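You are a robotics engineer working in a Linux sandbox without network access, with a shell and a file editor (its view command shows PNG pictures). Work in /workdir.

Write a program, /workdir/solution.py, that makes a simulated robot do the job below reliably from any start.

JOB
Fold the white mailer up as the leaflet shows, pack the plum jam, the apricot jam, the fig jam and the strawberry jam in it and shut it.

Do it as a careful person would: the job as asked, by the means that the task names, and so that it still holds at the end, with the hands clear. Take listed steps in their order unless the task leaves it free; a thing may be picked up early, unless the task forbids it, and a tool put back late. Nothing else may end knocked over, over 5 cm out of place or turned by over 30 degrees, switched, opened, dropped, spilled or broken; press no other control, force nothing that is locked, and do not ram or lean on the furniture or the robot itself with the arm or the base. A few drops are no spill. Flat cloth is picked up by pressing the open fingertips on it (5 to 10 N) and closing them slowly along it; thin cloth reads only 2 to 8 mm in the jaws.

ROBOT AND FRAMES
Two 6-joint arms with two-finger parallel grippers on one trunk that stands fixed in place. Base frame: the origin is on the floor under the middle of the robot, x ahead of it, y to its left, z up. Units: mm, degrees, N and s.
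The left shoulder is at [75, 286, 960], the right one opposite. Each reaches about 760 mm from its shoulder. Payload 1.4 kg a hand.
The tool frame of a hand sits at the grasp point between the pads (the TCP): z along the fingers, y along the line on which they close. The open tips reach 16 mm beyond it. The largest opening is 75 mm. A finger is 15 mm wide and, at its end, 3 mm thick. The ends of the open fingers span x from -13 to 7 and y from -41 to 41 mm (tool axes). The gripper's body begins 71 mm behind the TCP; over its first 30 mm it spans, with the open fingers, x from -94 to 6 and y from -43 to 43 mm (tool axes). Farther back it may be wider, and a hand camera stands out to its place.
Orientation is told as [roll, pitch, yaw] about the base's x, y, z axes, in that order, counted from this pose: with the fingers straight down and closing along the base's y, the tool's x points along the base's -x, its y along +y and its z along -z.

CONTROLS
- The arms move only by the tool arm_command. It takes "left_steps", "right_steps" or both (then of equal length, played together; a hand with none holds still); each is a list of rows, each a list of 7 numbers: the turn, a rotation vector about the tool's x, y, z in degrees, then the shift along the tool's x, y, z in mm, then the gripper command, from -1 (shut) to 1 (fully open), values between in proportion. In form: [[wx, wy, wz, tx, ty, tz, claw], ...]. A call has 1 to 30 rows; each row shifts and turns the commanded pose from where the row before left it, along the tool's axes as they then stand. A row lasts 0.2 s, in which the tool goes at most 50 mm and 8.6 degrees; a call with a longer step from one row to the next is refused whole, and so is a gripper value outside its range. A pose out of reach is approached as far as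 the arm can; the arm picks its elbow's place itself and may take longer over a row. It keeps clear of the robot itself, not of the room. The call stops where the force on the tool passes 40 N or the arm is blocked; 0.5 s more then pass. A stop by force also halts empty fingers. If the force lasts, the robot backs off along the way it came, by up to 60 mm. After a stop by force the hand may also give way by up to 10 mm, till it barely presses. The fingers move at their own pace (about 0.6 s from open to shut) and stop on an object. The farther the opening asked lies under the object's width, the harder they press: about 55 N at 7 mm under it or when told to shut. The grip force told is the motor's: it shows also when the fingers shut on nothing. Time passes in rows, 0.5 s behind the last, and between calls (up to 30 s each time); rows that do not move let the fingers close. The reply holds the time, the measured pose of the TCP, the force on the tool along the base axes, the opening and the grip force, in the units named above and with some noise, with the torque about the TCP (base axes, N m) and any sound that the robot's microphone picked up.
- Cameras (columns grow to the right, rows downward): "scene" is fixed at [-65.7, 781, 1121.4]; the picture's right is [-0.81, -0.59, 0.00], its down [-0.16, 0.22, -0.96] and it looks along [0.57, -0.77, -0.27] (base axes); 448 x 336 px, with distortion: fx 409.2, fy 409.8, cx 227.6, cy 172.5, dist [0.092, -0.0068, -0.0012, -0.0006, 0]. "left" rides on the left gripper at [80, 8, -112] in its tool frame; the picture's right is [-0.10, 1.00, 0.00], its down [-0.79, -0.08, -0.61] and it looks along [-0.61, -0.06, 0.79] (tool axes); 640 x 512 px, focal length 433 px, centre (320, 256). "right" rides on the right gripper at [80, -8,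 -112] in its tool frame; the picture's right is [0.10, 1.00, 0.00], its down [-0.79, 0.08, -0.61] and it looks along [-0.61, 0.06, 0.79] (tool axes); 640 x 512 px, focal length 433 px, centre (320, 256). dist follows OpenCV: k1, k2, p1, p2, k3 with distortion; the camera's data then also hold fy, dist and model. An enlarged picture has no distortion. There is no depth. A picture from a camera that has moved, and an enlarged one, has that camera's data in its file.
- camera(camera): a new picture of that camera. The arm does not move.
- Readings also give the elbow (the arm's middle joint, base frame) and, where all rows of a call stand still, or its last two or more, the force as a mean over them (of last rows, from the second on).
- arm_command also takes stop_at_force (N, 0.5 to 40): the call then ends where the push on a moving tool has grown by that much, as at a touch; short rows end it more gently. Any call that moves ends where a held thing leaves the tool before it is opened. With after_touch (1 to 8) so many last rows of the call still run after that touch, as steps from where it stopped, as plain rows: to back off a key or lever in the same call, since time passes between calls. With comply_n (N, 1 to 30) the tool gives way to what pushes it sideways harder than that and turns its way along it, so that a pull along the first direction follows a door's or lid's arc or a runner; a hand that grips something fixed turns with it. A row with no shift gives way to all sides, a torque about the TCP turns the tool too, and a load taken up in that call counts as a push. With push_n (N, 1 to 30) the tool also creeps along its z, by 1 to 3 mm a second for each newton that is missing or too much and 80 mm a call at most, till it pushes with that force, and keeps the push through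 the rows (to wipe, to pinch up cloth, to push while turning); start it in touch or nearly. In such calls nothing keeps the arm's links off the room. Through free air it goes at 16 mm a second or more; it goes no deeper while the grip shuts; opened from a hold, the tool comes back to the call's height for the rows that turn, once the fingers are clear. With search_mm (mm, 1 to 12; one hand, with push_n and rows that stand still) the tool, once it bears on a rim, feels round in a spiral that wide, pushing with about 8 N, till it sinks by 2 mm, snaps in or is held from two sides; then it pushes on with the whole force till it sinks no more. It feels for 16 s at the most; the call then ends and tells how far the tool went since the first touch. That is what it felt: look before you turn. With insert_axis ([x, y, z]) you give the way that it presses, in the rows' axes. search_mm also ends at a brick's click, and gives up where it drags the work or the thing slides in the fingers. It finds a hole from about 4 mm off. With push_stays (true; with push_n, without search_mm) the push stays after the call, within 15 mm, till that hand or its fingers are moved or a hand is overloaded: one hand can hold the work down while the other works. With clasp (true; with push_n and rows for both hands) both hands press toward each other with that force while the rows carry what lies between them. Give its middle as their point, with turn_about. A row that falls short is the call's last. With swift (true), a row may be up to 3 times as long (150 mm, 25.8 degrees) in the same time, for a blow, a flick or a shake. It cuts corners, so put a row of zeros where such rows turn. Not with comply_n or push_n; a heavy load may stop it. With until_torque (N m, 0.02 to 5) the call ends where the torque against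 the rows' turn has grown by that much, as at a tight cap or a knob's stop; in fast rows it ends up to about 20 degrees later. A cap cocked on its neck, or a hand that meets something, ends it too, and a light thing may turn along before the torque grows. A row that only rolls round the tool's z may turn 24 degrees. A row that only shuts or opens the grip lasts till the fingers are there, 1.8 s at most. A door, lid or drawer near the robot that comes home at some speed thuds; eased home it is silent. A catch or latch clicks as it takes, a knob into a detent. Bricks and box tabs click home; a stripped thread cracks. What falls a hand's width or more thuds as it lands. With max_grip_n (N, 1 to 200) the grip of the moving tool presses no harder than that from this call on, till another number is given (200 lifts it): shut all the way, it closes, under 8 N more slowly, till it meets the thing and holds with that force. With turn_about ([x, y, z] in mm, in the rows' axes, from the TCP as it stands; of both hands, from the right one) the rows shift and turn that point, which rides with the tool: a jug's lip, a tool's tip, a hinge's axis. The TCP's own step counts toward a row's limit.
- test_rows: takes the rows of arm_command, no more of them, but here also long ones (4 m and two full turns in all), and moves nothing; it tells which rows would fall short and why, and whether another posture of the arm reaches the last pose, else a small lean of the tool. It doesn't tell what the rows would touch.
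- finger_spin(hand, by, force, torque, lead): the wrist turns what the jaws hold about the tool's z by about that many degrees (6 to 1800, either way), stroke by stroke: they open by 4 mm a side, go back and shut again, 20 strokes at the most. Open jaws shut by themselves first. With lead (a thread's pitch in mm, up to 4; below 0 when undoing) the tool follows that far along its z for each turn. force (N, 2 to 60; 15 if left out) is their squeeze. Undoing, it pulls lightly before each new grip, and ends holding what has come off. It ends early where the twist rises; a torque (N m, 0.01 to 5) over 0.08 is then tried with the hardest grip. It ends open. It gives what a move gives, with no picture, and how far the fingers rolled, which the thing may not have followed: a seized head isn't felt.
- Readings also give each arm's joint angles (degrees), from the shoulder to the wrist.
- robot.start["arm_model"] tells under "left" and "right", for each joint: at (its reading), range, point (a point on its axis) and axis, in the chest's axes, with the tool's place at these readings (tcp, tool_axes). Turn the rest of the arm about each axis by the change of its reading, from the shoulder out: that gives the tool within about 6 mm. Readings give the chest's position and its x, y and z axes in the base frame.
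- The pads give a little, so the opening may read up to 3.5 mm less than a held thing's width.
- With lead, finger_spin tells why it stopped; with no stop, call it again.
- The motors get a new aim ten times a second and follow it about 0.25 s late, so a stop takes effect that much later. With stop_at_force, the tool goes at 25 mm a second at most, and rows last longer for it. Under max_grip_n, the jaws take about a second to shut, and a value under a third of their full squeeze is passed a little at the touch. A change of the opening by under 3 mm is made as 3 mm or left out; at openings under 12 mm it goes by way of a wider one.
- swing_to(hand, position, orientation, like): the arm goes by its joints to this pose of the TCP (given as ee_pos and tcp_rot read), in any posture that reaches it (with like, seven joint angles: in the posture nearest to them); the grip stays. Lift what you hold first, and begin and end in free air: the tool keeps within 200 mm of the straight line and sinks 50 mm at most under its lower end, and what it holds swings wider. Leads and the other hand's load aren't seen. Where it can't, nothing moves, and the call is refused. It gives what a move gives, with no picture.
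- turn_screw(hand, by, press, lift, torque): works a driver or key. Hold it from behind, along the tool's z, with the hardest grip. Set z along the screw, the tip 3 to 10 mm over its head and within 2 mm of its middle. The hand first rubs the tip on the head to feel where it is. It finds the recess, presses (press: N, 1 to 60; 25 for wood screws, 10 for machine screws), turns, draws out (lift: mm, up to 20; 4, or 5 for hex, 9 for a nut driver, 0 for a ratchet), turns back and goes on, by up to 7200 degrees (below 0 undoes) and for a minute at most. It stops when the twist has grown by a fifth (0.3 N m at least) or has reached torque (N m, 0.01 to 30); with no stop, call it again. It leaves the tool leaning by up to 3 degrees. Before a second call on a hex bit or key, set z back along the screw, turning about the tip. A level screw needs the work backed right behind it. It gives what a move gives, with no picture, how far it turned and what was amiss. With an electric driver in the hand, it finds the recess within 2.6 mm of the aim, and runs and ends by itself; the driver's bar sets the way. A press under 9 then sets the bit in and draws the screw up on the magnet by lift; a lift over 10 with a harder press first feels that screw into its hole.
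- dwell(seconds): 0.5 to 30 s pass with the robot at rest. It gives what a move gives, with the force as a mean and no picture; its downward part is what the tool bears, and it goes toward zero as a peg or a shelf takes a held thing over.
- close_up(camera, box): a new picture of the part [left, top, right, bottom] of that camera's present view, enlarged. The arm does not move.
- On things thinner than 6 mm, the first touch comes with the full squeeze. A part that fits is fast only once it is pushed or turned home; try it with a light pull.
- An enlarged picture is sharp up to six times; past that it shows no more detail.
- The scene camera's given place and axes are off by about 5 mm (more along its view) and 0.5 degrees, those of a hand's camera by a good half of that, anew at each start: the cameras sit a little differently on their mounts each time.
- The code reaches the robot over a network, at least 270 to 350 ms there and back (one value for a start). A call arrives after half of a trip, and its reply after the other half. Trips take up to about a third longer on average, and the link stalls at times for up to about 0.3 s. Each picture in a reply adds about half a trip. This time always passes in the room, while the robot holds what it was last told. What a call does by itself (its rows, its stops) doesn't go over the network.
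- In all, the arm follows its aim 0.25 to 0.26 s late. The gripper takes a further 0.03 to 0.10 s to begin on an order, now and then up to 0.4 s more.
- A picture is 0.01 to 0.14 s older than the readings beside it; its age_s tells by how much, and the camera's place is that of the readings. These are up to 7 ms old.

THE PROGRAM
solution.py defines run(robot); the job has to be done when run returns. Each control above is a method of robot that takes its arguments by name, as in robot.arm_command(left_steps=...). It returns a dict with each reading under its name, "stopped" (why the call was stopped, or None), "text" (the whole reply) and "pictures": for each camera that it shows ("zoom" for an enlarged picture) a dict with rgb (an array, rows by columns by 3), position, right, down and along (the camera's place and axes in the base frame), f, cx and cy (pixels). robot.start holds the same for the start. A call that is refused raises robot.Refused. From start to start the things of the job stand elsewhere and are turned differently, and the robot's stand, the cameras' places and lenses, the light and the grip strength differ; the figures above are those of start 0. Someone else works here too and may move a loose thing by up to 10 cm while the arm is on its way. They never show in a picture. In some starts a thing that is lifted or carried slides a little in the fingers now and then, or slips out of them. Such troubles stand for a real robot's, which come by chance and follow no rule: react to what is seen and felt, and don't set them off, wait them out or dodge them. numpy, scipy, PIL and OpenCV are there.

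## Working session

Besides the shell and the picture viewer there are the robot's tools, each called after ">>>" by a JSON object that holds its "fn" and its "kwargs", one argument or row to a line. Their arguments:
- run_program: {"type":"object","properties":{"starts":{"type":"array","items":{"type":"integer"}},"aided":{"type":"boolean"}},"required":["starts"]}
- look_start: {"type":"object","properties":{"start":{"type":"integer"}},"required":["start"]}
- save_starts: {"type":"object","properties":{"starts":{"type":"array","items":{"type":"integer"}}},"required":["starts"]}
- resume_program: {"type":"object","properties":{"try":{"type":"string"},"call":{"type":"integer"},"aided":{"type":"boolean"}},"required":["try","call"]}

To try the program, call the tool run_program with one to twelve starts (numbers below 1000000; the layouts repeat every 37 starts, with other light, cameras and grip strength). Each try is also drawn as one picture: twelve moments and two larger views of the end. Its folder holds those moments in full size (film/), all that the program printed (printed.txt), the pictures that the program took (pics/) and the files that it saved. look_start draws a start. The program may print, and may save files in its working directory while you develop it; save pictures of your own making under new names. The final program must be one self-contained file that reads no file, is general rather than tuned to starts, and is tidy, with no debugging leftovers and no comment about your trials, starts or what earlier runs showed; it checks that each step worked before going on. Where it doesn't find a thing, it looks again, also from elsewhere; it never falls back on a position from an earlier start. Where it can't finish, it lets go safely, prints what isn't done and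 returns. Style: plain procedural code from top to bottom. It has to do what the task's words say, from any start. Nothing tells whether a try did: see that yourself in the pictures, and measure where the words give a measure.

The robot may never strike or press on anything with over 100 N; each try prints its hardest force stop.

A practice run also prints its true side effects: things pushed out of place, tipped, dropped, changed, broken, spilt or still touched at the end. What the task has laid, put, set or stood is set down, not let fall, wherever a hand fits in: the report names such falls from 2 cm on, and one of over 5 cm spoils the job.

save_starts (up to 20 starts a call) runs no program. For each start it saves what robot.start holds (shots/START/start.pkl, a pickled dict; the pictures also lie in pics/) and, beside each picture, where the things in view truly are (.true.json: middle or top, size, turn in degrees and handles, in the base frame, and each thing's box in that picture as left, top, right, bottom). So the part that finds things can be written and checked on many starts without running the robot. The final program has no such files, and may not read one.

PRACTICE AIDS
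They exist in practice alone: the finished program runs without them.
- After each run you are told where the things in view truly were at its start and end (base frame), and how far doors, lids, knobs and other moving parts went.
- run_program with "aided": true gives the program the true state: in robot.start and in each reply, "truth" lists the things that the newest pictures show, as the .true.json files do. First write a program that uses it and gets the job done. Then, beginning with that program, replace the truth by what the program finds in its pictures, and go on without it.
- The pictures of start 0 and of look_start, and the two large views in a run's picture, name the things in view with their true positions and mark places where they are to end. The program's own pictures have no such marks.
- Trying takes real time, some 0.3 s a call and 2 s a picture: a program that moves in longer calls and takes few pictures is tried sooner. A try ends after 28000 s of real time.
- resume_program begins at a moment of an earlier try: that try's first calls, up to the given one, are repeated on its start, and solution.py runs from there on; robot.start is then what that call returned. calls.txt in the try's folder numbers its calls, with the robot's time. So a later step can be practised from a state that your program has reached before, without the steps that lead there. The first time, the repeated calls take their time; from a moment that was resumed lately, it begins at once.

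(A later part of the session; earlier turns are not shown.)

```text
truly, at the end (base frame, mm): white mailer middle [387.0, 58.0, 771.0], turned -36.0 degrees; white mailer lid middle [399.0, 75.0, 877.0], turned to 39.8 degrees (shut 90.0, open 0.0); white mailer left lid wing middle [326.0, 106.0, 863.0], turned to 88.6 degrees (shut 90.0, open 0.0); white mailer tuck flap middle [362.0, 24.0, 918.0], turned to 53.4 degrees (shut 90.0, open 0.0); white mailer left wall top middle [318.0, 108.0, 835.0], turned to 81.0 degrees (shut 90.0, open 0.0); white mailer left back ear middle [336.0, 133.0, 802.0], turned to 89.5 degrees (shut 90.0, open 0.0); white mailer left inner wall middle [321.0, 105.0, 805.0], turned to 98.3 degrees (shut 90.0, open 0.0); white mailer left outer wall middle [315.0, 110.0, 803.0], turned to 89.6 degrees (shut 90.0, open 0.0); white mailer back wall middle [420.0, 104.0, 803.0], turned to 90.1 degrees (shut 90.0, open 0.0); white mailer right lid wing middle [451.0, 15.0, 863.0], turned to 90.1 degrees (shut 90.0, open 0.0); white mailer front wall middle [353.0, 11.0, 803.0], turned to 90.6 degrees (shut 90.0, open 0.0); white mailer right wall top middle [456.0, 8.0, 835.0], turned to 79.7 degrees (shut 90.0, open 0.0); white mailer right outer wall middle [458.0, 6.0, 803.0], turned to 89.6 degrees (shut 90.0, open 0.0); jam tray middle [447.0, -310.0, 776.0], turned -149.0 degrees; mailer leaflet middle [747.0, 8.0, 903.0], turned -107.0 degrees
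truly, parts that move: white mailer right outer wall turns from 90 (shut) to 0 (open) degrees: -0 at the start, -0.1 to 90.4 on the way, 89.6 at the end; white mailer right wall top turns from 90 (shut) to 0 (open) degrees: 0 at the start, -0.1 to 85 on the way, 79.7 at the end; white mailer right front ear turns from 90 (shut) to 0 (open) degrees: -0 at the start, -56.8 to 162.1 on the way, 89.5 at the end; white mailer right inner wall turns from 90 (shut) to 0 (open) degrees: 0 at the start, 0 to 123.5 on the way, 99.3 at the end; white mailer right back ear turns from 90 (shut) to 0 (open) degrees: 0 at the start, -40.6 to 172 on the way, 89.5 at the end; white mailer front wall turns from 90 (shut) to 0 (open) degrees: 0 at the start, 0 to 156.8 on the way, 90.6 at the end; white mailer back wall turns from 90 (shut) to 0 (open) degrees: -0 at the start, -0.1 to 161.1 on the way, 90.1 at the end; white mailer right lid wing turns from 90 (shut) to 0 (open) degrees: 0 at the start, 0 to 165.1 on the way, 90.1 at the end
Stopped because the lid does not stay shut. Not done: shutting the lid.

start 90: the program ran to its end; ended at 1565 s after 577 calls; force stops 2, the hardest at 40 N; side effects: none; picture: runs/081_start90/film.png
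truly, at the start (base frame, mm): white mailer middle [446.0, 113.0, 771.0], turned -78.0 degrees; plum jam middle [574.0, -175.0, 799.0], turned -173.0 degrees; white mailer inside top [450.0, 114.0, 773.0], turned -78.0 degrees; apricot jam middle [494.0, -168.0, 799.0], turned 163.0 degrees; fig jam middle [488.0, -248.0, 799.0], turned -173.0 degrees; strawberry jam middle [568.0, -254.0, 799.0], turned 163.0 degrees; white mailer front wall middle [359.0, 95.0, 771.0], turned to 0.0 degrees (shut 90.0, open 0.0); white mailer right front ear middle [382.0, -13.0, 771.0], turned to -0.0 degrees (shut 90.0, open 0.0); white mailer left front ear middle [338.0, 203.0, 771.0], turned to -0.0 degrees (shut 90.0, open 0.0); white mailer right outer wall middle [470.0, -5.0, 771.0], turned to -0.0 degrees (shut 90.0, open 0.0); white mailer right wall top middle [477.0, -39.0, 771.0], turned to 0.0 degrees (shut 90.0, open 0.0); white mailer left outer wall middle [421.0, 230.0, 771.0], turned to -0.0 degrees (shut 90.0, open 0.0); white mailer right inner wall middle [484.0, -72.0, 771.0], turned to 0.0 degrees (shut 90.0, open 0.0); jam tray middle [531.0, -211.0, 776.0], turned 175.0 degrees; white mailer left wall top middle [414.0, 265.0, 771.0], turned to 0.0 degrees (shut 90.0, open 0.0); white mailer back wall middle [533.0, 131.0, 771.0], turned to -0.0 degrees (shut 90.0, open 0.0)
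truly, at the end (base frame, mm): white mailer left wall top middle [358.0, 65.0, 835.0], turned to 83.1 degrees (shut 90.0, open 0.0); white mailer lid middle [430.0, 21.0, 832.0], turned to 91.2 degrees (shut 90.0, open 0.0); white mailer left lid wing middle [365.0, 62.0, 809.0], turned to 89.1 degrees (shut 90.0, open 0.0); white mailer left back ear middle [374.0, 92.0, 801.0], turned to 89.5 degrees (shut 90.0, open 0.0); white mailer left inner wall middle [361.0, 63.0, 804.0], turned to 96.2 degrees (shut 90.0, open 0.0); white mailer left outer wall middle [355.0, 67.0, 803.0], turned to 89.6 degrees (shut 90.0, open 0.0); white mailer back wall middle [460.0, 69.0, 803.0], turned to 91.2 degrees (shut 90.0, open 0.0); white mailer tuck flap middle [401.0, -26.0, 802.0], turned to 88.4 degrees (shut 90.0, open 0.0); white mailer front wall middle [399.0, -29.0, 803.0], turned to 89.2 degrees (shut 90.0, open 0.0); white mailer right wall top middle [502.0, -25.0, 835.0], turned to 83.7 degrees (shut 90.0, open 0.0); white mailer right lid wing middle [495.0, -20.0, 809.0], turned to 90.9 degrees (shut 90.0, open 0.0); white mailer right inner wall middle [499.0, -23.0, 804.0], turned to 95.7 degrees (shut 90.0, open 0.0); white mailer right outer wall middle [505.0, -27.0, 803.0], turned to 89.6 degrees (shut 90.0, open 0.0); jam tray middle [531.0, -211.0, 776.0], turned 175.0 degrees
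truly, parts that move: white mailer front wall turns from 90 (shut) to 0 (open) degrees: 0 at the start, 0 to 158.9 on the way, 89.2 at the end; white mailer right front ear turns from 90 (shut) to 0 (open) degrees: -0 at the start, -62.9 to 161 on the way, 89.5 at the end; white mailer left front ear turns from 90 (shut) to 0 (open) degrees: -0 at the start, -62.9 to 166.1 on the way, 89.5 at the end; white mailer right outer wall turns from 90 (shut) to 0 (open) degrees: -0 at the start, -0.1 to 90.5 on the way, 89.6 at the end; white mailer right wall top turns from 90 (shut) to 0 (open) degrees: 0 at the start, -0.1 to 91.7 on the way, 83.7 at the end; white mailer left outer wall turns from 90 (shut) to 0 (open) degrees: -0 at the start, -0.8 to 90 on the way, 89.6 at the end; white mailer right inner wall turns from 90 (shut) to 0 (open) degrees: 0 at the start, 0 to 116.8 on the way, 95.7 at the end; white mailer left wall top turns from 90 (shut) to 0 (open) degrees: 0 at the start, -1.2 to 90.1 on the way, 83.1 at the end

start 81: the program ran to its end; ended at 1002 s after 322 calls; force stops 0; side effects: none; picture: runs/081_start81/film.png
truly, at the start (base frame, mm): white mailer middle [376.0, 319.0, 771.0], turned -111.0 degrees; plum jam middle [455.0, -19.0, 799.0], turned -107.0 degrees; white mailer inside top [380.0, 317.0, 773.0], turned -111.0 degrees; apricot jam middle [416.0, -89.0, 799.0], turned -131.0 degrees; fig jam middle [486.0, -128.0, 799.0], turned -107.0 degrees; strawberry jam middle [525.0, -58.0, 799.0], turned -131.0 degrees; white mailer right inner wall middle [308.0, 142.0, 771.0], turned to 0.0 degrees (shut 90.0, open 0.0); white mailer right wall top middle [320.0, 174.0, 771.0], turned to 0.0 degrees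 (shut 90.0, open 0.0); white mailer right outer wall middle [333.0, 207.0, 771.0], turned to -0.0 degrees (shut 90.0, open 0.0); white mailer right front ear middle [254.0, 247.0, 771.0], turned to -0.0 degrees (shut 90.0, open 0.0); white mailer right back ear middle [418.0, 184.0, 771.0], turned to 0.0 degrees (shut 90.0, open 0.0); white mailer front wall middle [293.0, 350.0, 771.0], turned to 0.0 degrees (shut 90.0, open 0.0); white mailer back wall middle [459.0, 286.0, 771.0], turned to -0.0 degrees (shut 90.0, open 0.0); white mailer right lid wing middle [505.0, 161.0, 771.0], turned to 0.0 degrees (shut 90.0, open 0.0); white mailer lid middle [541.0, 255.0, 771.0], turned to 0.0 degrees (shut 90.0, open 0.0); white mailer left front ear middle [334.0, 453.0, 771.0], turned to -0.0 degrees (shut 90.0, open 0.0)
truly, at the end (base frame, mm): white mailer middle [424.0, 191.0, 786.0], turned -53.0 degrees; plum jam middle [455.0, -20.0, 799.0], turned -107.0 degrees; white mailer inside top [427.0, 193.0, 787.0], turned -53.0 degrees; apricot jam middle [416.0, -90.0, 799.0], turned -131.0 degrees; fig jam middle [486.0, -129.0, 799.0], turned -107.0 degrees; strawberry jam middle [525.0, -59.0, 799.0], turned -131.0 degrees; white mailer left front ear middle [310.0, 240.0, 833.0], turned to -28.5 degrees (shut 90.0, open 0.0); white mailer front wall middle [384.0, 161.0, 832.0], turned to 86.6 degrees (shut 90.0, open 0.0); white mailer left outer wall middle [352.0, 287.0, 787.0], turned to 0.1 degrees (shut 90.0, open 0.0); white mailer left wall top middle [331.0, 315.0, 787.0], turned to -0.2 degrees (shut 90.0, open 0.0); white mailer left inner wall middle [314.0, 343.0, 796.0], turned to 18.6 degrees (shut 90.0, open 0.0); white mailer right front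 ear middle [436.0, 68.0, 834.0], turned to -32.8 degrees (shut 90.0, open 0.0); white mailer left back ear middle [426.0, 330.0, 777.0], turned to 0.5 degrees (shut 90.0, open 0.0); white mailer right outer wall middle [495.0, 95.0, 787.0], turned to 0.5 degrees (shut 90.0, open 0.0); white mailer back wall middle [493.0, 243.0, 777.0], turned to 23.9 degrees (shut 90.0, open 0.0); white mailer right wall top middle [516.0, 67.0, 787.0], turned to 0.3 degrees (shut 90.0, open 0.0)
truly, parts that move: white mailer right inner wall turns from 90 (shut) to 0 (open) degrees: 0 at the start, 0 to 47.5 on the way, 19.5 at the end; white mailer right wall top turns from 90 (shut) to 0 (open) degrees: 0 at the start, -0.1 to 2.5 on the way, 0.3 at the end; white mailer right outer wall turns from 90 (shut) to 0 (open) degrees: -0 at the start, -0.1 to 3.9 on the way, 0.5 at the end; white mailer right front ear turns from 90 (shut) to 0 (open) degrees: -0 at the start, -59 to 0.9 on the way, -32.8 at the end; white mailer right back ear turns from 90 (shut) to 0 (open) degrees: 0 at the start, 0 to 0.2 on the way, 0.2 at the end; white mailer front wall turns from 90 (shut) to 0 (open) degrees: 0 at the start, 0 to 157.4 on the way, 86.6 at the end; white mailer back wall turns from 90 (shut) to 0 (open) degrees: -0 at the start, -0.1 to 65.3 on the way, 23.9 at the end; white mailer right lid wing turns from 90 (shut) to 0 (open) degrees: 0 at the start, 0 to 165.9 on the way, 89.7 at the end
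Stopped because the mailer was not found. Not done: folding the mailer up, packing the jars, shutting the lid.

start 46: the program ran to its end; ended at 1292 s after 493 calls; force stops 0; side effects: none; picture: runs/081_start46/film.png
truly, at the start (base frame, mm): white mailer middle [473.0, 316.0, 771.0], turned -74.0 degrees; plum jam middle [544.0, -131.0, 799.0], turned 47.0 degrees; white mailer inside top [477.0, 317.0, 773.0], turned -74.0 degrees; apricot jam middle [609.0, -86.0, 799.0], turned 23.0 degrees; fig jam middle [564.0, -20.0, 799.0], turned 47.0 degrees; strawberry jam middle [498.0, -66.0, 799.0], turned 23.0 degrees; white mailer right front ear middle [420.0, 185.0, 771.0], turned to -0.0 degrees (shut 90.0, open 0.0); white mailer front wall middle [388.0, 291.0, 771.0], turned to 0.0 degrees (shut 90.0, open 0.0); white mailer right outer wall middle [507.0, 201.0, 771.0], turned to -0.0 degrees (shut 90.0, open 0.0); white mailer right wall top middle [517.0, 167.0, 771.0], turned to -0.0 degrees (shut 90.0, open 0.0); white mailer left front ear middle [358.0, 397.0, 771.0], turned to -0.0 degrees (shut 90.0, open 0.0); white mailer right inner wall middle [527.0, 134.0, 771.0], turned to 0.0 degrees (shut 90.0, open 0.0); white mailer left outer wall middle [440.0, 431.0, 771.0], turned to -0.0 degrees (shut 90.0, open 0.0); white mailer right back ear middle [589.0, 234.0, 771.0], turned to -0.0 degrees (shut 90.0, open 0.0); white mailer back wall middle [559.0, 341.0, 771.0], turned to -0.0 degrees (shut 90.0, open 0.0); white mailer left wall top middle [430.0, 464.0, 771.0], turned to -0.0 degrees (shut 90.0, open 0.0)
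truly, at the end (base frame, mm): white mailer middle [415.0, 91.0, 771.0], turned -40.0 degrees; plum jam middle [460.0, 96.0, 796.0], turned 95.0 degrees; white mailer inside top [418.0, 94.0, 773.0], turned -40.0 degrees; apricot jam middle [609.0, -86.0, 799.0], turned 23.0 degrees; fig jam middle [410.0, 137.0, 796.0], turned 68.0 degrees; strawberry jam middle [378.0, 98.0, 796.0], turned 45.0 degrees; white mailer left wall top middle [350.0, 146.0, 835.0], turned to 89.9 degrees (shut 90.0, open 0.0); white mailer left lid wing middle [419.0, 228.0, 869.0], turned to 69.6 degrees (shut 90.0, open 0.0); white mailer left outer wall middle [347.0, 148.0, 803.0], turned to 89.6 degrees (shut 90.0, open 0.0); white mailer lid middle [487.0, 177.0, 848.0], turned to -75.1 degrees (shut 90.0, open 0.0); white mailer back wall middle [452.0, 135.0, 803.0], turned to 89.2 degrees (shut 90.0, open 0.0); white mailer front wall middle [378.0, 47.0, 803.0], turned to 89.8 degrees (shut 90.0, open 0.0); white mailer tuck flap middle [524.0, 221.0, 889.0], turned to 68.2 degrees (shut 90.0, open 0.0); white mailer right lid wing middle [542.0, 125.0, 871.0], turned to 93.1 degrees (shut 90.0, open 0.0); white mailer right wall top middle [480.0, 36.0, 835.0], turned to 85.3 degrees (shut 90.0, open 0.0); white mailer right inner wall middle [477.0, 39.0, 804.0], turned to 94.0 degrees (shut 90.0, open 0.0)
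truly, parts that move: white mailer right front ear turns from 90 (shut) to 0 (open) degrees: -0 at the start, -58.3 to 167.8 on the way, 89.5 at the end; white mailer front wall turns from 90 (shut) to 0 (open) degrees: 0 at the start, 0 to 157.5 on the way, 89.8 at the end; white mailer right outer wall turns from 90 (shut) to 0 (open) degrees: -0 at the start, -0.1 to 91.9 on the way, 89.6 at the end; white mailer right wall top turns from 90 (shut) to 0 (open) degrees: -0 at the start, -0.5 to 88.5 on the way, 85.3 at the end; white mailer left front ear turns from 90 (shut) to 0 (open) degrees: -0 at the start, -58.3 to 166.4 on the way, 89.5 at the end; white mailer right inner wall turns from 90 (shut) to 0 (open) degrees: 0 at the start, 0 to 128.9 on the way, 94 at the end; white mailer left outer wall turns from 90 (shut) to 0 (open) degrees: -0 at the start, -0.2 to 89.8 on the way, 89.6 at the end; white mailer right back ear turns from 90 (shut) to 0 (open) degrees: -0 at the start, -77.1 to 172 on the way, 89.5 at the end
Stopped because not all the jars are in the mailer. Not done: packing the jars, shutting the lid.

start 55: the program ran to its end; ended at 1442 s after 520 calls; force stops 0; side effects: none; picture: runs/081_start55/film.png
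truly, at the start (base frame, mm): white mailer middle [278.0, 58.0, 771.0], turned -83.0 degrees; plum jam middle [507.0, -273.0, 799.0], turned 159.0 degrees; white mailer inside top [282.0, 59.0, 773.0], turned -83.0 degrees; apricot jam middle [439.0, -230.0, 799.0], turned 135.0 degrees; fig jam middle [396.0, -297.0, 799.0], turned 159.0 degrees; strawberry jam middle [463.0, -340.0, 799.0], turned 135.0 degrees; white mailer right outer wall middle [292.0, -61.0, 771.0], turned to -0.0 degrees (shut 90.0, open 0.0); white mailer front wall middle [190.0, 48.0, 771.0], turned to -0.0 degrees (shut 90.0, open 0.0); white mailer right front ear middle [204.0, -61.0, 771.0], turned to -0.0 degrees (shut 90.0, open 0.0); white mailer back wall middle [367.0, 68.0, 771.0], turned to -0.0 degrees (shut 90.0, open 0.0); white mailer right wall top middle [296.0, -96.0, 771.0], turned to 0.0 degrees (shut 90.0, open 0.0); white mailer right back ear middle [378.0, -41.0, 771.0], turned to 0.0 degrees (shut 90.0, open 0.0); white mailer right inner wall middle [300.0, -130.0, 771.0], turned to 0.0 degrees (shut 90.0, open 0.0); white mailer left outer wall middle [265.0, 178.0, 771.0], turned to -0.0 degrees (shut 90.0, open 0.0); white mailer left front ear middle [179.0, 158.0, 771.0], turned to -0.0 degrees (shut 90.0, open 0.0); jam tray middle [451.0, -285.0, 776.0], turned 147.0 degrees
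truly, at the end (base frame, mm): white mailer middle [384.0, 44.0, 771.0], turned -38.0 degrees; white mailer left lid wing middle [324.0, 94.0, 863.0], turned to 87.7 degrees (shut 90.0, open 0.0); white mailer lid middle [397.0, 61.0, 877.0], turned to 40.0 degrees (shut 90.0, open 0.0); white mailer tuck flap middle [359.0, 11.0, 914.0], turned to 62.7 degrees (shut 90.0, open 0.0); white mailer left wall top middle [317.0, 96.0, 835.0], turned to 85.7 degrees (shut 90.0, open 0.0); white mailer left back ear middle [336.0, 121.0, 802.0], turned to 89.5 degrees (shut 90.0, open 0.0); white mailer left inner wall middle [320.0, 94.0, 804.0], turned to 93.6 degrees (shut 90.0, open 0.0); white mailer left outer wall middle [314.0, 98.0, 803.0], turned to 89.6 degrees (shut 90.0, open 0.0); white mailer back wall middle [419.0, 90.0, 803.0], turned to 90.0 degrees (shut 90.0, open 0.0); white mailer right lid wing middle [446.0, 0.0, 863.0], turned to 93.0 degrees (shut 90.0, open 0.0); white mailer front wall middle [349.0, -1.0, 803.0], turned to 90.6 degrees (shut 90.0, open 0.0); white mailer right wall top middle [451.0, -8.0, 835.0], turned to 83.5 degrees (shut 90.0, open 0.0); white mailer right outer wall middle [454.0, -10.0, 803.0], turned to 89.6 degrees (shut 90.0, open 0.0); jam tray middle [451.0, -285.0, 776.0], turned 147.0 degrees; mailer leaflet middle [746.0, 75.0, 903.0], turned -93.0 degrees
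truly, parts that move: white mailer right outer wall turns from 90 (shut) to 0 (open) degrees: -0 at the start, -0.1 to 91.9 on the way, 89.6 at the end; white mailer front wall turns from 90 (shut) to 0 (open) degrees: -0 at the start, -0 to 156.4 on the way, 90.6 at the end; white mailer right front ear turns from 90 (shut) to 0 (open) degrees: -0 at the start, -55.1 to 168.7 on the way, 89.5 at the end; white mailer back wall turns from 90 (shut) to 0 (open) degrees: -0 at the start, -0.2 to 161 on the way, 90 at the end; white mailer right wall top turns from 90 (shut) to 0 (open) degrees: 0 at the start, -0.1 to 89.1 on the way, 83.5 at the end; white mailer right back ear turns from 90 (shut) to 0 (open) degrees: 0 at the start, -40.6 to 172 on the way, 89.5 at the end; white mailer right inner wall turns from 90 (shut) to 0 (open) degrees: 0 at the start, 0 to 124.9 on the way, 95.1 at the end; white mailer left outer wall turns from 90 (shut) to 0 (open) degrees: -0 at the start, -0.5 to 90.5 on the way, 89.6 at the end
Stopped because the lid does not stay shut. Not done: shutting the lid.
```

```bash
cd /workdir; ls; wc -l src/*.py; ls tries 2>/dev/null | tail -20; cat dev/mk.sh; cat dev/g.sh
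```

```text
__pycache__
dev
pics
runs
shots
solution.py
src
start0
summ.py
  149 src/a_geo.py
   98 src/b_card.py
  386 src/c_est.py
  256 src/d_move.py
  191 src/e_find.py
  163 src/f_place.py
  450 src/g_fold.py
  236 src/h_pack.py
 1929 total
#!/bin/bash
cd /workdir; cat src/[a-y]_*.py dev/h.py "$@" > solution.py; python3 -m py_compile solution.py
#!/bin/bash
# g.sh run_startK from to [width]: log lines between two call numbers
awk -v a=$2 -v b=$3 '{for(i=1;i<=3;i++) if($i ~ /^[0-9]+$/){n=$i;break}} n>=a && n<=b' /workdir/runs/$1/log.txt | sed 's/ true .*//; s/(the readings are from after the stop); the commanded pose is now the measured one//; s/\. \+/ /g' | cut -c1-${4:-150}
```

```bash
cd /workdir; cat src/a_geo.py src/b_card.py
```

```text
"""Folds a roll-end mailer from its flat blank, packs four jars of jam in it and shuts it.

Units are mm, degrees and N. A pose is a pair (TCP position, tool axes).
"""
import re
from functools import partial
from itertools import product
from types import SimpleNamespace

import cv2
import numpy as np
from scipy.spatial.distance import cdist

TABLE = 770.0
SIDE = {'left': 1, 'right': -1}
OTHER = {'left': 'right', 'right': 'left'}
UP = np.array([0.0, 0.0, 1.0])
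S = SimpleNamespace()


class Upset(Exception):
    """A stroke went wrong and can be tried again."""


class Unfinished(Exception):
    """A step of the job could not be done."""


# ---------------------------------------------------------------- geometry

def sin(angle):
    return np.sin(np.radians(angle))


def cos(angle):
    return np.cos(np.radians(angle))


def rot(vector):
    return cv2.Rodrigues(np.radians(np.asarray(vector, float)))[0]


def cross(a, b):
    return np.array([a[1] * b[2] - a[2] * b[1], a[2] * b[0] - a[0] * b[2], a[0] * b[1] - a[1] * b[0]])


def rot_vector(R):
    return np.degrees(cv2.Rodrigues(R)[0][:, 0])


def heading(azimuth):
    return np.array([cos(azimuth), sin(azimuth), 0.0])


def wrapped(angle):
    return (angle + 180.0) % 360.0 - 180.0


def tool_axes(yaw, toward=0.0, lean=0.0):
    """The tool points down, is turned by yaw, then leans till its fingers point toward an azimuth."""
    return rot(lean * heading(toward - 90)) @ rot(yaw * UP) @ np.diag([-1.0, 1.0, -1.0])


def roll_pitch_yaw(R):
    M = R @ tool_axes(0)
    return np.degrees([np.arctan2(M[2, 1], M[2, 2]), -np.arcsin(M[2, 0]), np.arctan2(M[1, 0], M[0, 0])])


# ---------------------------------------------------------------- the arms

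JOINT_LOW = np.array([-148.0, -88, 2, -88, 2, -118])
JOINT_HIGH = np.array([173.0, 118, 175, 88, 178, 118])
JOINT_STIFFNESS = np.array([300.0, 330, 260, 14, 14, 8])    # N m / rad, motor and gears together
MOTOR_GIVE = np.array([0.12, 0.12, 0.15, 3.7, 4.3, 6.3])     # degrees / N m
FRICTION_LAG = np.array([0.08, 0.18, 0.25, 0.6, 0.4, 0.25])
TIP = 16.0
FINGER_BALLS = np.array([(1, 2, 11, 5), (-4, 3, -3, 8), (-2, 5, -18, 8), (-18, 5, -18, 8), (-6, 9, -38, 12), (-30, 9, -38, 12),
                         (-8, 12, -55, 14), (-48, 12, -55, 14)], float)
BODY_BALLS = np.array([(x, y, -81, 15) for x in (-79, -56, -32, -9) for y in (-28, 0, 28)]
                      + [(x, y, -82, 11) for x in (-58, -27) for y in (-49, 49)] + [(-44, 0, z, 30) for z in (-115, -150, -185)]
                      + [(15, 3, -133, 8), (45, 6, -126, 8), (80, 8, -112, 19)], float)
FINGERS = 2 * len(FINGER_BALLS)


def joints_for(hand, p, R):
    """The joint angles of a pose, and the reach that is to spare there."""
    s = SIDE[hand]
    z = R[:, 2]
    wrist = p - 166.3 * z - 44.0 * R[:, 0] - [60, 300 * s, 960]
    azimuth = np.arctan2(wrist[1], wrist[0])
    out = heading(np.degrees(azimuth))
    pitch = np.arctan2(-z[2], z @ out)
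    swing = np.arcsin(np.clip(z @ cross(UP, out), -1, 1))
    back = -(out * np.sin(pitch) + UP * np.cos(pitch))
    roll = np.arctan2(cross(back, R[:, 0]) @ z, back @ R[:, 0])
    r, h = wrist @ out - 20 - 74 * np.cos(pitch), wrist[2] + 74 * np.sin(pitch)
    upper, fore = 264.0, 252.24
    d = np.clip(np.hypot(r, h), 30, upper + fore - 1e-6)
    shoulder = np.arctan2(r, h) - np.arccos((upper ** 2 + d ** 2 - fore ** 2) / (2 * upper * d))
    elbow = np.pi - np.arccos((upper ** 2 + fore ** 2 - d ** 2) / (2 * upper * fore)) + np.arctan2(60, 245)
    q = [-s * azimuth, shoulder, elbow, pitch - shoulder - elbow + np.pi / 2, np.pi / 2 + s * swing, -s * roll]
    return np.degrees(q), upper + fore - np.hypot(r, h)


def margin(hand, p, R):
    q, spare = joints_for(hand, p, R)
    return min(np.min(q - JOINT_LOW), np.min(JOINT_HIGH - q), spare)


def chain(hand, q):
    """The pose at these joint angles, with each joint's axis and a point on it."""
    s = SIDE[hand]
    offsets = ([60, 300 * s, 960], [20, 0, 0], [0, 0, 264], [245, 0, 60], [74, 0, 0], [0, 0, 0])
    own_axes = ([0, 0, -s], [0, 1, 0], [0, 1, 0], [0, 1, 0], [0, 0, s], [-s, 0, 0])
    p, A, points, axes = np.zeros(3), np.eye(3), [], []
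    for offset, axis, angle in zip(offsets, np.array(own_axes, float), q - [0, 0, 90, 0, 90, 0]):
        p = p + A @ offset
        points.append(p)
        axes.append(A @ axis)
        A = A @ rot(axis * angle)
    R = A @ [[0, 0, 1], [0, 1, 0], [-1, 0, 0]]
    return p + R @ [44, 0, 166.3], R, np.array(points), np.array(axes)


def torques(points, axes, at, force):
    """The joint torques in N m that a force at a point gives."""
    return np.sum(axes * np.cross(at - points, force), axis=1) / 1000


def gravity(hand, q):
    p, R, points, axes = chain(hand, q)
    masses = ((1.0, points[2], 1), (0.8, points[3], 2), (0.4, points[4], 3), (0.7, p + R @ [-44, 0, -100], 5))
    return sum(torques(points, axes, at, -9.81 * m * UP) * (np.arange(6) <= last) for m, at, last in masses)


def bulk(hand, p, R, opening):
    """Rows of (x, y, z, radius): balls that fill the fingers, then the gripper and its camera, then the forearm."""
    finger = FINGER_BALLS + [0, opening / 2, 0, 0]
    own = np.r_[finger, finger * [1, -1, 1, 1], BODY_BALLS * [1, SIDE[hand], 1, 1]]
    elbow, wrist, knuckle = chain(hand, joints_for(hand, p, R)[0])[2][2:5]
    arm = np.r_[np.linspace(knuckle, wrist, 3), np.linspace(wrist, elbow, 7)[1:]]
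    return np.r_[np.c_[p + own[:, :3] @ R.T, own[:, 3]], np.c_[arm, np.full(len(arm), 35.0)]]


def outward(hand, point):
    """The azimuth from the arm's foot to a point."""
    return np.degrees(np.arctan2(point[1] - 300 * SIDE[hand], point[0] - 60))


# ---------------------------------------------------------------- the mailer
# Its own frame: u runs from the front wall to the lid, v to the left, z up, from the middle of the floor.

CARD = 2.8


def mirrored(points, su=1, sv=1):
    return [(su * u, sv * v) for u, v in points]


def symmetric(half):
    return half + mirrored(half[::-1], sv=-1)


def die_line():
    """For each panel its parent, a point on its crease, the way it lies from there, and its outline."""
    notch = [(-120 + 10.5 * cos(a), 10.5 * sin(a)) for a in (15, 45, 70, 90)]
    corner = [(265 + 22 * sin(a), 49.5 + 22 * cos(a)) for a in (0, 22, 45, 68, 90)]
    ear = [(59, 84.8), (59, 132), (63, 136.3), (100, 136.3), (114.3, 113), (117, 84.8)]
    wing = [(122, 76.7), (123.5, 89), (131, 102), (145, 115), (169, 128.5), (203, 128.5), (222, 76.7)]
    panels = {
        'floor': (None, (0, 0), (0, 0), symmetric([(-57.5, 88.2), (57.5, 88.2)])),
        'front': ('floor', (-57.5, 0), (-1, 0), symmetric(notch + [(-120, 84.8), (-57.5, 84.8)])),
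        'back': ('floor', (57.5, 0), (1, 0), symmetric([(57.5, 84.5), (120.5, 84.5)])),
        'lid': ('back', (120.5, 0), (1, 0), symmetric([(120.5, 76.7), (231, 76.7)])),
        'tuck': ('lid', (231, 0), (1, 0), symmetric([(231, 71.5)] + corner))}
    strips = (('outer', [(57.5, 88.2), (57.5, 151.3)]), ('top', [(53.8, 151.3), (53.5, 158)]),
              ('inner', [(53.5, 158), (50.5, 216), (40, 216), (38, 219), (20, 219), (18, 216)]))
    for s in (1, -1):
        parent = 'floor'
        for name, half in strips:
            panels[name, s] = (parent, (0, half[0][1] * s), (0, s), mirrored(half + mirrored(half[::-1], -1), sv=s))
            parent = (name, s)
        panels['front ear', s] = ('front', (0, 84.8 * s), (0, s), mirrored(ear, -1, s))
        panels['back ear', s] = ('back', (0, 84.8 * s), (0, s), mirrored(ear, 1, s))
        panels['wing', s] = ('lid', (0, 76.7 * s), (0, s), mirrored(wing, 1, s))
    return panels


PANELS = die_line()
CREASES = list(PANELS)[1:]
SLOTS = [mirrored([(18, 79.5), (18, 83.5), (41, 83.5), (41, 79.5)], su, sv) for su in (1, -1) for sv in (1, -1)]


def panel_frames(folds):
    """For each panel (R, t), which take (u, v, height over the card's mid-plane) into the mailer's frame."""
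    frames = {'floor': (np.eye(3), CARD / 2 * UP)}
    for name in CREASES:
        parent, at, way, _ = PANELS[name]
        R, t = frames[parent]
        Q, at = rot(np.array([way[1], -way[0], 0.0]) * folds.get(name, 0.0)), np.array([*at, 0.0])
        frames[name] = (R @ Q, t + R @ (at - Q @ at))
    return frames


def family(name):
    """The numbers of a panel and of all that hang on it."""
    return [list(PANELS).index(name)] + [k for child in CREASES if PANELS[child][0] == name for k in family(child)]


def within(outline, point):
    return cv2.pointPolygonTest(np.float32(outline), (float(point[0]), float(point[1])), False) >= 0


def edge_samples(step=5.0):
    """Rows of (panel number, u, v, outward normal, whether it is a cut edge) along every panel's outline."""
    rows = []
    for k, (name, (_, _, _, outline)) in enumerate(PANELS.items()):
        for ring in [outline] + (SLOTS if name == 'floor' else []):
            corners = np.array(ring, float)
            for a, b in zip(corners, np.roll(corners, -1, axis=0)):
                length = np.linalg.norm(b - a)
                if length < step:
                    continue
                normal = np.array([b[1] - a[1], a[0] - b[0]]) / length
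                if within(ring, (a + b) / 2 + 0.3 * normal) == (ring is outline):
                    normal = -normal
                for share in (np.arange(length // step) + 0.5) / (length // step):
                    point = a + (b - a) * share
                    joined = ring is outline and any(within(p[3], point + 0.4 * normal) for p in PANELS.values())
                    rows.append([k, *point, *normal, not joined])
    return np.array(rows)


def panel_raster():
    """The panel number at each half millimetre of the blank, from u = -130 and v = -230; 255 is air."""
    raster = np.full((920, 860), 255, np.uint8)
    for k, outline in [*enumerate(p[3] for p in PANELS.values()), *((255, slot) for slot in SLOTS)]:
        cv2.fillPoly(raster, [np.int32(np.round((np.array(outline) + [130, 230]) * 2))], k)
    return raster


EDGES = edge_samples()
RASTER = panel_raster()
SPOTS = np.array([(RASTER[row, column], column / 2 - 130, row / 2 - 230) for row in range(0, 920, 20) for column in range(0, 860, 20)
                  if RASTER[row, column] < 255] + EDGES[::2, :3].tolist())
```

```bash
cd /workdir; cat src/c_est.py
```

```text
# ---------------------------------------------------------------- what is known, and how well
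# One vector S.x with its covariance S.P holds, for each arm, how the true joints differ from their readings and
# how the camera sits; then the mailer's place on the table and the angle of each crease.

OFFSET, FLEX, SLACK, LAG, PLAY, MOUNT = (np.arange(a, b) for a, b in ((0, 6), (6, 10), (10, 12), (12, 18), (18, 24), (24, 30)))
ARM = {'left': np.arange(30), 'right': 30 + np.arange(30)}
BOX = 60 + np.arange(3)
FOLD = {name: 63 + k for k, name in enumerate(CREASES)}
PLAY_SPREAD = 0.22
ARM_SPREAD = np.r_[[1.5, 2, 2, 2, 2, 2], [0.15, 0.3, 0.6, 0.6], [0.4, 0.4], [0.25] + [0.1] * 5, [PLAY_SPREAD] * 6,
                   [2.5, 2, 3, 0.3, 0.3, 0.3]]


def begin_estimate():
    S.x = np.zeros(63 + len(CREASES))
    S.x[BOX] = 420, 200, 0
    S.P = np.diag(np.r_[ARM_SPREAD, ARM_SPREAD, [200, 200, 90], np.zeros(len(CREASES))] ** 2)


def expect(index, value, spread):
    """Replaces what was known about these numbers."""
    S.x[index] = value
    S.P[index, :] = 0
    S.P[:, index] = 0
    S.P[index, index] = np.square(spread)


def doubt(index, spread):
    S.P[index, index] += np.square(spread)


def folds(x):
    return {name: x[k] for name, k in FOLD.items()}


def fold(name):
    return S.x[FOLD[name]]


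def spread(name):
    return np.sqrt(S.P[FOLD[name], FOLD[name]])


def box_frame(x):
    return np.array([*x[BOX[:2]], TABLE]), rot(x[BOX[2]] * UP)


def world(point):
    origin, A = box_frame(S.x)
    return origin + np.asarray(point, float) @ A.T


def joint_error(x, hand, load, way):
    """True minus read joint angles, under these gravity torques and after moving this way."""
    a = x[ARM[hand]]
    return (a[OFFSET] + a[PLAY] + a[LAG] * way + np.r_[0, a[FLEX], 0] * load
            + np.r_[0, 0, 0, a[SLACK], 0] * np.tanh(load / 0.1))


def read_joints(hand):
    roll, pitch, yaw = S.reading[hand + '_tcp_rot']
    R = rot([0, 0, yaw]) @ rot([0, pitch, 0]) @ rot([roll, 0, 0]) @ tool_axes(0)
    return joints_for(hand, np.array(S.reading[hand + '_ee_pos'], float), R)[0]


def true_pose(hand):
    q = read_joints(hand)
    return chain(hand, q + joint_error(S.x, hand, gravity(hand, q), S.way[hand]))[:2]


def fingertips(hand):
    p, R = true_pose(hand)
    return p + TIP * R[:, 2]


def gap(hand):
    return S.reading[hand + '_finger_gap']


def update(residuals, prior, free, scale, noise):
    """Moves S.x to where it best explains residuals(x), outliers aside; returns the covariance there."""
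    mean, P = prior
    free = free[np.diag(P)[free] > 1e-8]
    for _ in range(2):
        r = residuals(S.x)
        J = np.zeros((len(r), len(mean)))
        for k in free:
            x = S.x.copy()
            x[k] += 0.01
            J[:, k] = (residuals(x) - r) / 0.01
        weighted = J.T / (noise ** 2 * (1 + (r / scale) ** 2))
        posterior = np.linalg.solve(np.eye(len(mean)) + P @ weighted @ J, P)
        S.x = mean + posterior @ weighted @ (J @ (S.x - mean) - r)
    return (posterior + posterior.T) / 2


# ---------------------------------------------------------------- pictures

FINGER = np.array([(x, y, z) for z, back, thick in ((16, -4, 3), (-11, -23, 7), (-37, -42, 18), (-51, -58, 25), (-62, -75, 25))
                   for x in (back, 6) for y in (0, thick)], float)


def camera_mount(x, hand):
    """The camera's place and its right, down and along axes in the tool's frame."""
    s = SIDE[hand]
    along = np.array([-0.6095, -0.0597 * s, 0.7906])
    right = np.array([-0.0975 * s, 0.9952, 0.0])
    a = x[ARM[hand]][MOUNT]
    return a[:3] + [80, 7.85 * s, -111.45], rot(a[3:]) @ np.column_stack([right, np.cross(along, right), along])


def camera_pose(x, view):
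    p, R = chain(view.hand, view.q + joint_error(x, view.hand, view.load, view.way))[:2]
    place, axes = camera_mount(x, view.hand)
    return p + R @ place, R @ axes


def project(view, camera, points):
    local = (points - camera[0]) @ camera[1]
    return view.centre + view.f * local[..., :2] / np.maximum(local[..., 2:], 1.0)


def rays(view, camera, pixels):
    flat = (pixels - view.centre) / view.f
    return np.concatenate([flat, np.ones_like(flat[..., :1])], axis=-1) @ camera[1].T


def sample(image, pixels):
    """The image's values at these pixels, zero beyond its border."""
    pixels = np.float32(pixels)
    if not len(pixels):
        return np.zeros(pixels.shape[:-1] + image.shape[2:])
    values = cv2.remap(image, pixels.reshape(len(pixels), -1, 2), None, cv2.INTER_LINEAR)
    return values.reshape(pixels.shape[:-1] + image.shape[2:])


def make_view(hand, picture):
    """A hand camera's picture with the state of the arms."""
    q, other = read_joints(hand), OTHER[hand]
    return prepared(SimpleNamespace(hand=hand, q=q, load=gravity(hand, q), way=S.way[hand].copy(), gap=gap(hand), rgb=picture['rgb'],
                                    f=picture['f'], centre=np.array([picture['cx'], picture['cy']]) - 0.5,
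                                    other=bulk(other, *true_pose(other), gap(other))))


def prepared(view):
    """Adds to a view where neither hand hides anything, and its log brightness and warmth."""
    view.clear = np.ones(view.rgb.shape[:2], np.float32)
    view.clear[385:] = 0
    for s in (1, -1):
        finger = project(view, camera_mount(S.x, view.hand), (FINGER + [0, view.gap / 2, 0]) * [1, s, 1])
        for k in range(0, len(FINGER) - 4, 4):
            cv2.fillConvexPoly(view.clear, cv2.convexHull(np.int32(finger[k:k + 8])), 0)
    camera = camera_pose(S.x, view)
    for ball, pixel in zip(view.other, project(view, camera, view.other[:, :3])):
        depth = (ball[:3] - camera[0]) @ camera[1][:, 2]
        if depth > 40:
            cv2.circle(view.clear, np.int32(pixel).tolist(), int((ball[3] + 4) * view.f / depth), 0, -1)
    view.clear = cv2.erode(view.clear, np.ones((15, 15)), borderValue=0)
    logs = np.log(cv2.GaussianBlur(view.rgb.astype(np.float32), (0, 0), 0.7) + 12)
    bright = logs.mean(axis=2)
    view.tones = np.dstack([bright - np.percentile(bright[:385], 92), logs[..., 0] - logs[..., 2]])
    return view


def look(hand):
    return make_view(hand, S.robot.camera(camera=hand)['pictures'][hand])


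def fit_fingertips(views):
    """Finds how the camera sits on its gripper from where the open fingertips show in these views."""
    view = views[0]
    grey = np.percentile([v.rgb.mean(axis=2) for v in views], 70, axis=0).astype(np.float32)
    tips = np.array([[5.7, s * (view.gap / 2 + 2), 15.6] for s in (1, -1)])
    seen = []
    for u, v in np.int32(project(view, camera_mount(S.x, view.hand), tips)) - 25:
        patch = cv2.resize(grey[v:v + 60, u:u + 50], None, fx=4, fy=4)
        dark = patch < (np.percentile(patch[-30:], 10) + np.median(patch[:40])) / 2
        labels = cv2.connectedComponents(np.uint8(dark))[1]
        rows, columns = np.nonzero(labels == np.bincount(labels[-8:][dark[-8:]], minlength=1).argmax())
        seen.append([u + columns[rows < rows.min() + 10].mean() / 4 - 0.4, v + rows.min() / 4 - 0.5])
    S.P = update(lambda x: (project(view, camera_mount(x, view.hand), tips) - seen).ravel(),
                 (S.x, S.P), ARM[view.hand][MOUNT], 25, 1.0)


def panel_poses(x):
    origin, A = box_frame(x)
    frames = panel_frames(folds(x))
    return np.array([A @ frames[name][0] for name in PANELS]), np.array([origin + A @ frames[name][1] for name in PANELS])


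def on_panels(poses, panel, points):
    return np.einsum('nij,nj->ni', poses[0][panel], points) + poses[1][panel]


def first_panel(poses, eye, directions):
    """For each ray the number of the panel that it meets first, or -1, and how far along the ray that is."""
    starts = np.einsum('kj,kji->ki', eye - poses[1], poses[0])[:, None]
    along = directions @ poses[0]
    depth = -starts[..., 2] / np.where(np.abs(along[..., 2]) < 1e-9, 1e-9, along[..., 2])
    cell = np.int32(np.clip((starts[..., :2] + depth[..., None] * along[..., :2] + [130.25, 230.25]) * 2, 0, [859, 919]))
    depth[(RASTER[cell[..., 1], cell[..., 0]] != np.arange(len(PANELS))[:, None]) | (depth < 0)] = np.inf
    return np.where(np.isfinite(depth.min(axis=0)), depth.argmin(axis=0), -1), depth.min(axis=0)


def outline(x, view, whole=False):
    """The places where the view should show white card end, at the table or at a brown cut edge.

    Each has its panel, its point there, its pixel and the picture's direction away from the white.
    With whole, those that the gripper hides or that lie beyond the picture are kept.
    """
    camera, poses = camera_pose(x, view), panel_poses(x)
    panel, cut = EDGES[:, 0].astype(int), EDGES[:, 5] > 0
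    facing = np.sign(np.sum((camera[0] - poses[1]) * poses[0][:, :, 2], axis=1))
    near = np.c_[EDGES[:, 1:3], facing[panel] * CARD / 2]
    far, outward = near * [1, 1, -1], np.c_[EDGES[:, 3:5], np.zeros(len(EDGES))]

    def pixels(points):
        return project(view, camera, on_panels(poses, panel, points))

    def first(at):
        return first_panel(poses, camera[0], rays(view, camera, at))

    at, behind = pixels(near), pixels(far)
    normal = (pixels(near + np.cross(outward, UP)) - at)[:, ::-1] * [1, -1]
    normal /= np.linalg.norm(normal, axis=1, keepdims=True) + 1e-9
    normal *= np.sign(np.sum(normal * (pixels(near + outward) - at), axis=1, keepdims=True))
    stripe = cut & (np.sum((behind - at) * normal, axis=1) > 1.5)
    depth = (on_panels(poses, panel, near) - camera[0]) @ camera[1][:, 2]
    middle = (at + behind) / 2
    shown = (depth > 30) & (first(middle)[1] > depth - 1.5)
    inside, inside_depth = first(middle - 4 * normal)
    outside, outside_depth = first(np.where(stripe[:, None], behind, middle) + 4 * normal)
    own = shown & (inside == panel) & (stripe & (outside_depth > depth - 6) | (outside < 0))
    beyond = shown & stripe & (outside >= 0) & (outside_depth > depth + 6)
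    panel, points = np.r_[panel[own], panel[beyond]], np.r_[near[own], far[beyond]]
    at, normal = np.r_[at[own], behind[beyond]], np.r_[normal[own], -normal[beyond]]
    use = whole | (sample(view.clear, at) > 0.99)
    return SimpleNamespace(panel=panel[use], points=points[use], at=at[use], normal=normal[use])


def contrast(view, at, normal):
    """How much the picture turns from white to brown or dark across these places; 1 is a clear edge."""
    (bright, warm), (bright_out, warm_out) = (np.moveaxis(sample(view.tones, at + d * normal), -1, 0) for d in (-1.5, 1.5))
    white = np.clip((0.55 - np.minimum(warm, sample(view.tones, at - 3.5 * normal)[..., 1])) / 0.2, 0, 1) * np.clip((bright + 1.3) / 0.4, 0, 1)
    return white * np.maximum((warm_out - warm) / 0.25 + np.clip(bright - bright_out - 0.1, 0, 0.5), 0)


def contrast_along(view, edges, steps):
    normal = edges.normal[:, None]
    return contrast(view, edges.at[:, None] + steps[:, None] * normal, normal)


def support(x, view):
    """How well the view bears this state out: outline that shows counts for it, outline that does not against it."""
    edges = outline(x, view)
    if not len(edges.at):
        return 0.0
    steps = np.arange(-3.0, 3.1)
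    return np.sum((np.minimum(contrast_along(view, edges, steps), 1) * (1 - 0.1 * np.abs(steps))).max(axis=1) - 0.35)


def search_pose(view, span, turn):
    """The mailer's pose, within span and turn of the estimate, whose outline the view shows best."""
    camera, edges = camera_pose(S.x, view), outline(S.x, view, whole=True)
    origin = box_frame(S.x)[0]
    points = on_panels(panel_poses(S.x), edges.panel, edges.points) - origin
    bins = np.degrees(np.arctan2(edges.normal[:, 1], edges.normal[:, 0]))
    pixels = np.dstack(np.meshgrid(np.arange(0.0, 640), np.arange(0.0, 386)))
    maps = [np.minimum(contrast(view, pixels, heading(a)[:2]), 1) * view.clear[:386] for a in range(0, 360, 30)]
    best = np.zeros(3)
    for cell, spans, turns in ((span / 9, span, turn), (span / 30, span / 6, min(span / 15, turn))):
        blur = int(cell * view.f / np.linalg.norm(origin - camera[0])) // 2 * 2 + 3
        wide = np.pad([(cv2.blur(cv2.dilate(m, np.ones((blur, blur))), (blur, blur)) - 0.35) * view.clear[:386] for m in maps],
                      ((0, 0), (1, 1), (1, 1)))
        shifts = best[:2] + np.reshape(np.meshgrid(*[np.arange(-spans, spans + 0.01, cell)] * 2), (2, -1)).T
        results = []
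        for angle in best[2] + np.linspace(-turns, turns, 2 * int(turns / cell * 2.5) + 1):
            at = project(view, camera, origin + points @ rot(angle * UP).T + np.c_[shifts, np.zeros(len(shifts))][:, None])
            at = np.int32(np.clip(at + 1.5, 0, [641, 387]))
            scores = wide[np.int32(np.round((bins - angle) / 30)) % 12, at[..., 1], at[..., 0]].sum(axis=1)
            scores -= 6 * (np.sum(shifts ** 2, axis=1) / span ** 2 + (angle / turn) ** 2)
            results.append((scores.max(), *shifts[scores.argmax()], angle))
        best = np.array(max(results)[1:])
    return S.x[BOX] + best


def search_fold(view, k, mean, spread):
    """The angle of one crease that the view bears out best."""
    def score(angle):
        x = S.x.copy()
        x[k] = angle
        return support(x, view) - ((angle - mean) / spread) ** 2

    reach = min(3 * spread, 110)
    return max(mean + np.linspace(-reach, reach, 2 * int(reach / 2.5) + 1), key=score)


def match_edges(view, reach):
    """Finds the mailer's outline within reach pixels of where it should be."""
    edges = outline(S.x, view)
    edges.tried = edges.panel
    if len(edges.at) < 15:
        return None
    steps = np.arange(-reach - 0.5, reach + 0.51, 0.5)
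    line = contrast_along(view, edges, steps)
    k, rows = (np.minimum(line, 1.5) + 0.1 * line - 0.3 * np.abs(steps) / reach)[:, 1:-1].argmax(axis=1) + 1, np.arange(len(line))
    before, peak, after = line[rows, k - 1], line[rows, k], line[rows, k + 1]
    offset = steps[k] + 0.25 * np.clip((before - after) / np.minimum(before - 2 * peak + after, -1e-6), -2, 2)
    edges.at += offset[:, None] * edges.normal
    for name in ('panel', 'points', 'at', 'normal'):
        setattr(edges, name, getattr(edges, name)[peak > 0.35])
    return edges if len(edges.at) >= 12 else None


def edge_residuals(x, view, edges):
    at = project(view, camera_pose(x, view), on_panels(panel_poses(x), edges.panel, edges.points))
    return np.sum((at - edges.at) * edges.normal, axis=1)


def jump_to(view, pose, free):
    """Moves the estimate till the view shows the mailer as at this pose; returns the prior that goes with that.

    Where the errors of the arm cannot explain so long a jump, the mailer has been moved.
    """
    corners = np.array([[u, v, z] for u in (-80, 120) for v in (-120, 120) for z in (0.0, 60.0)])

    def corner_places(x):
        (origin, A), (eye, axes) = box_frame(x), camera_pose(x, view)
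        return ((origin + corners @ A.T - eye) @ axes).ravel()

    mean, P = S.x, S.P.copy()
    found = mean.copy()
    found[BOX] = pose
    for moved in (False, True):
        S.x = found
        P[BOX, BOX] += moved * np.square([60.0, 60.0, 15.0])
        update(lambda x: corner_places(x) - corner_places(found), (mean, P), free, 1e3, 2.0)
        jump = (S.x - mean)[free]
        if jump @ np.linalg.pinv(P[np.ix_(free, free)]) @ jump < 25:
            break
    return mean, P


def fit_view(view, span=20.0, turn=6.0):
    """Refines the estimate by one view, searching within span and turn of it.

    Returns the share of the outline in view that fits. A crease that was in doubt stays so unless its panel fits.
    """
    free = np.r_[ARM[view.hand], BOX, list(FOLD.values())]
    unsure = [name for name in CREASES if spread(name) > 3]
    rough = bool(np.diag(S.P)[ARM[view.hand][OFFSET]][3:].sum() > 9)
    mean, P = prior = jump_to(view, search_pose(view, span, turn), free)
    for reach in (30, 24, 18, 14) * rough + (10, 6, 3):
        edges = match_edges(view, reach)
        if edges is None:
            return 0.0
        S.P = update(lambda x: edge_residuals(x, view, edges), prior, free, max(reach / 3, 1.2), max(reach / 2, 2.5))
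        for k in [FOLD[name] for name in unsure if reach == 10]:
            S.x[k] = search_fold(view, k, mean[k], np.sqrt(P[k, k]))
    fitting = edges.panel[np.abs(edge_residuals(S.x, view, edges)) < 2]
    for name in unsure:
        k = FOLD[name]
        if np.isin(fitting, family(name)).sum() < max(5, 0.4 * np.isin(edges.tried, family(name)).sum()):
            expect(k, mean[k], np.sqrt(P[k, k]))
    return len(fitting) / max(len(edges.tried), 40)


def best_fit(view, searches):
    """Fits a view by one (start, span, turn) after another till it fits well, and tells whether it does.

    The wider a search is, the better its fit has to be to count.
    """
    x, P = S.x, S.P
    best = (0.4, x, P)
    for start, span, turn in searches:
        S.x, S.P = x.copy(), P.copy()
        S.x[BOX] = start
        share = fit_view(view, span, turn)
        if share > best[0] + 0.17 * (span > 20):
            best = (share, S.x, S.P)
        if best[0] > 0.6:
            break
    S.x, S.P = best[1:]
    return S.x is not x
```

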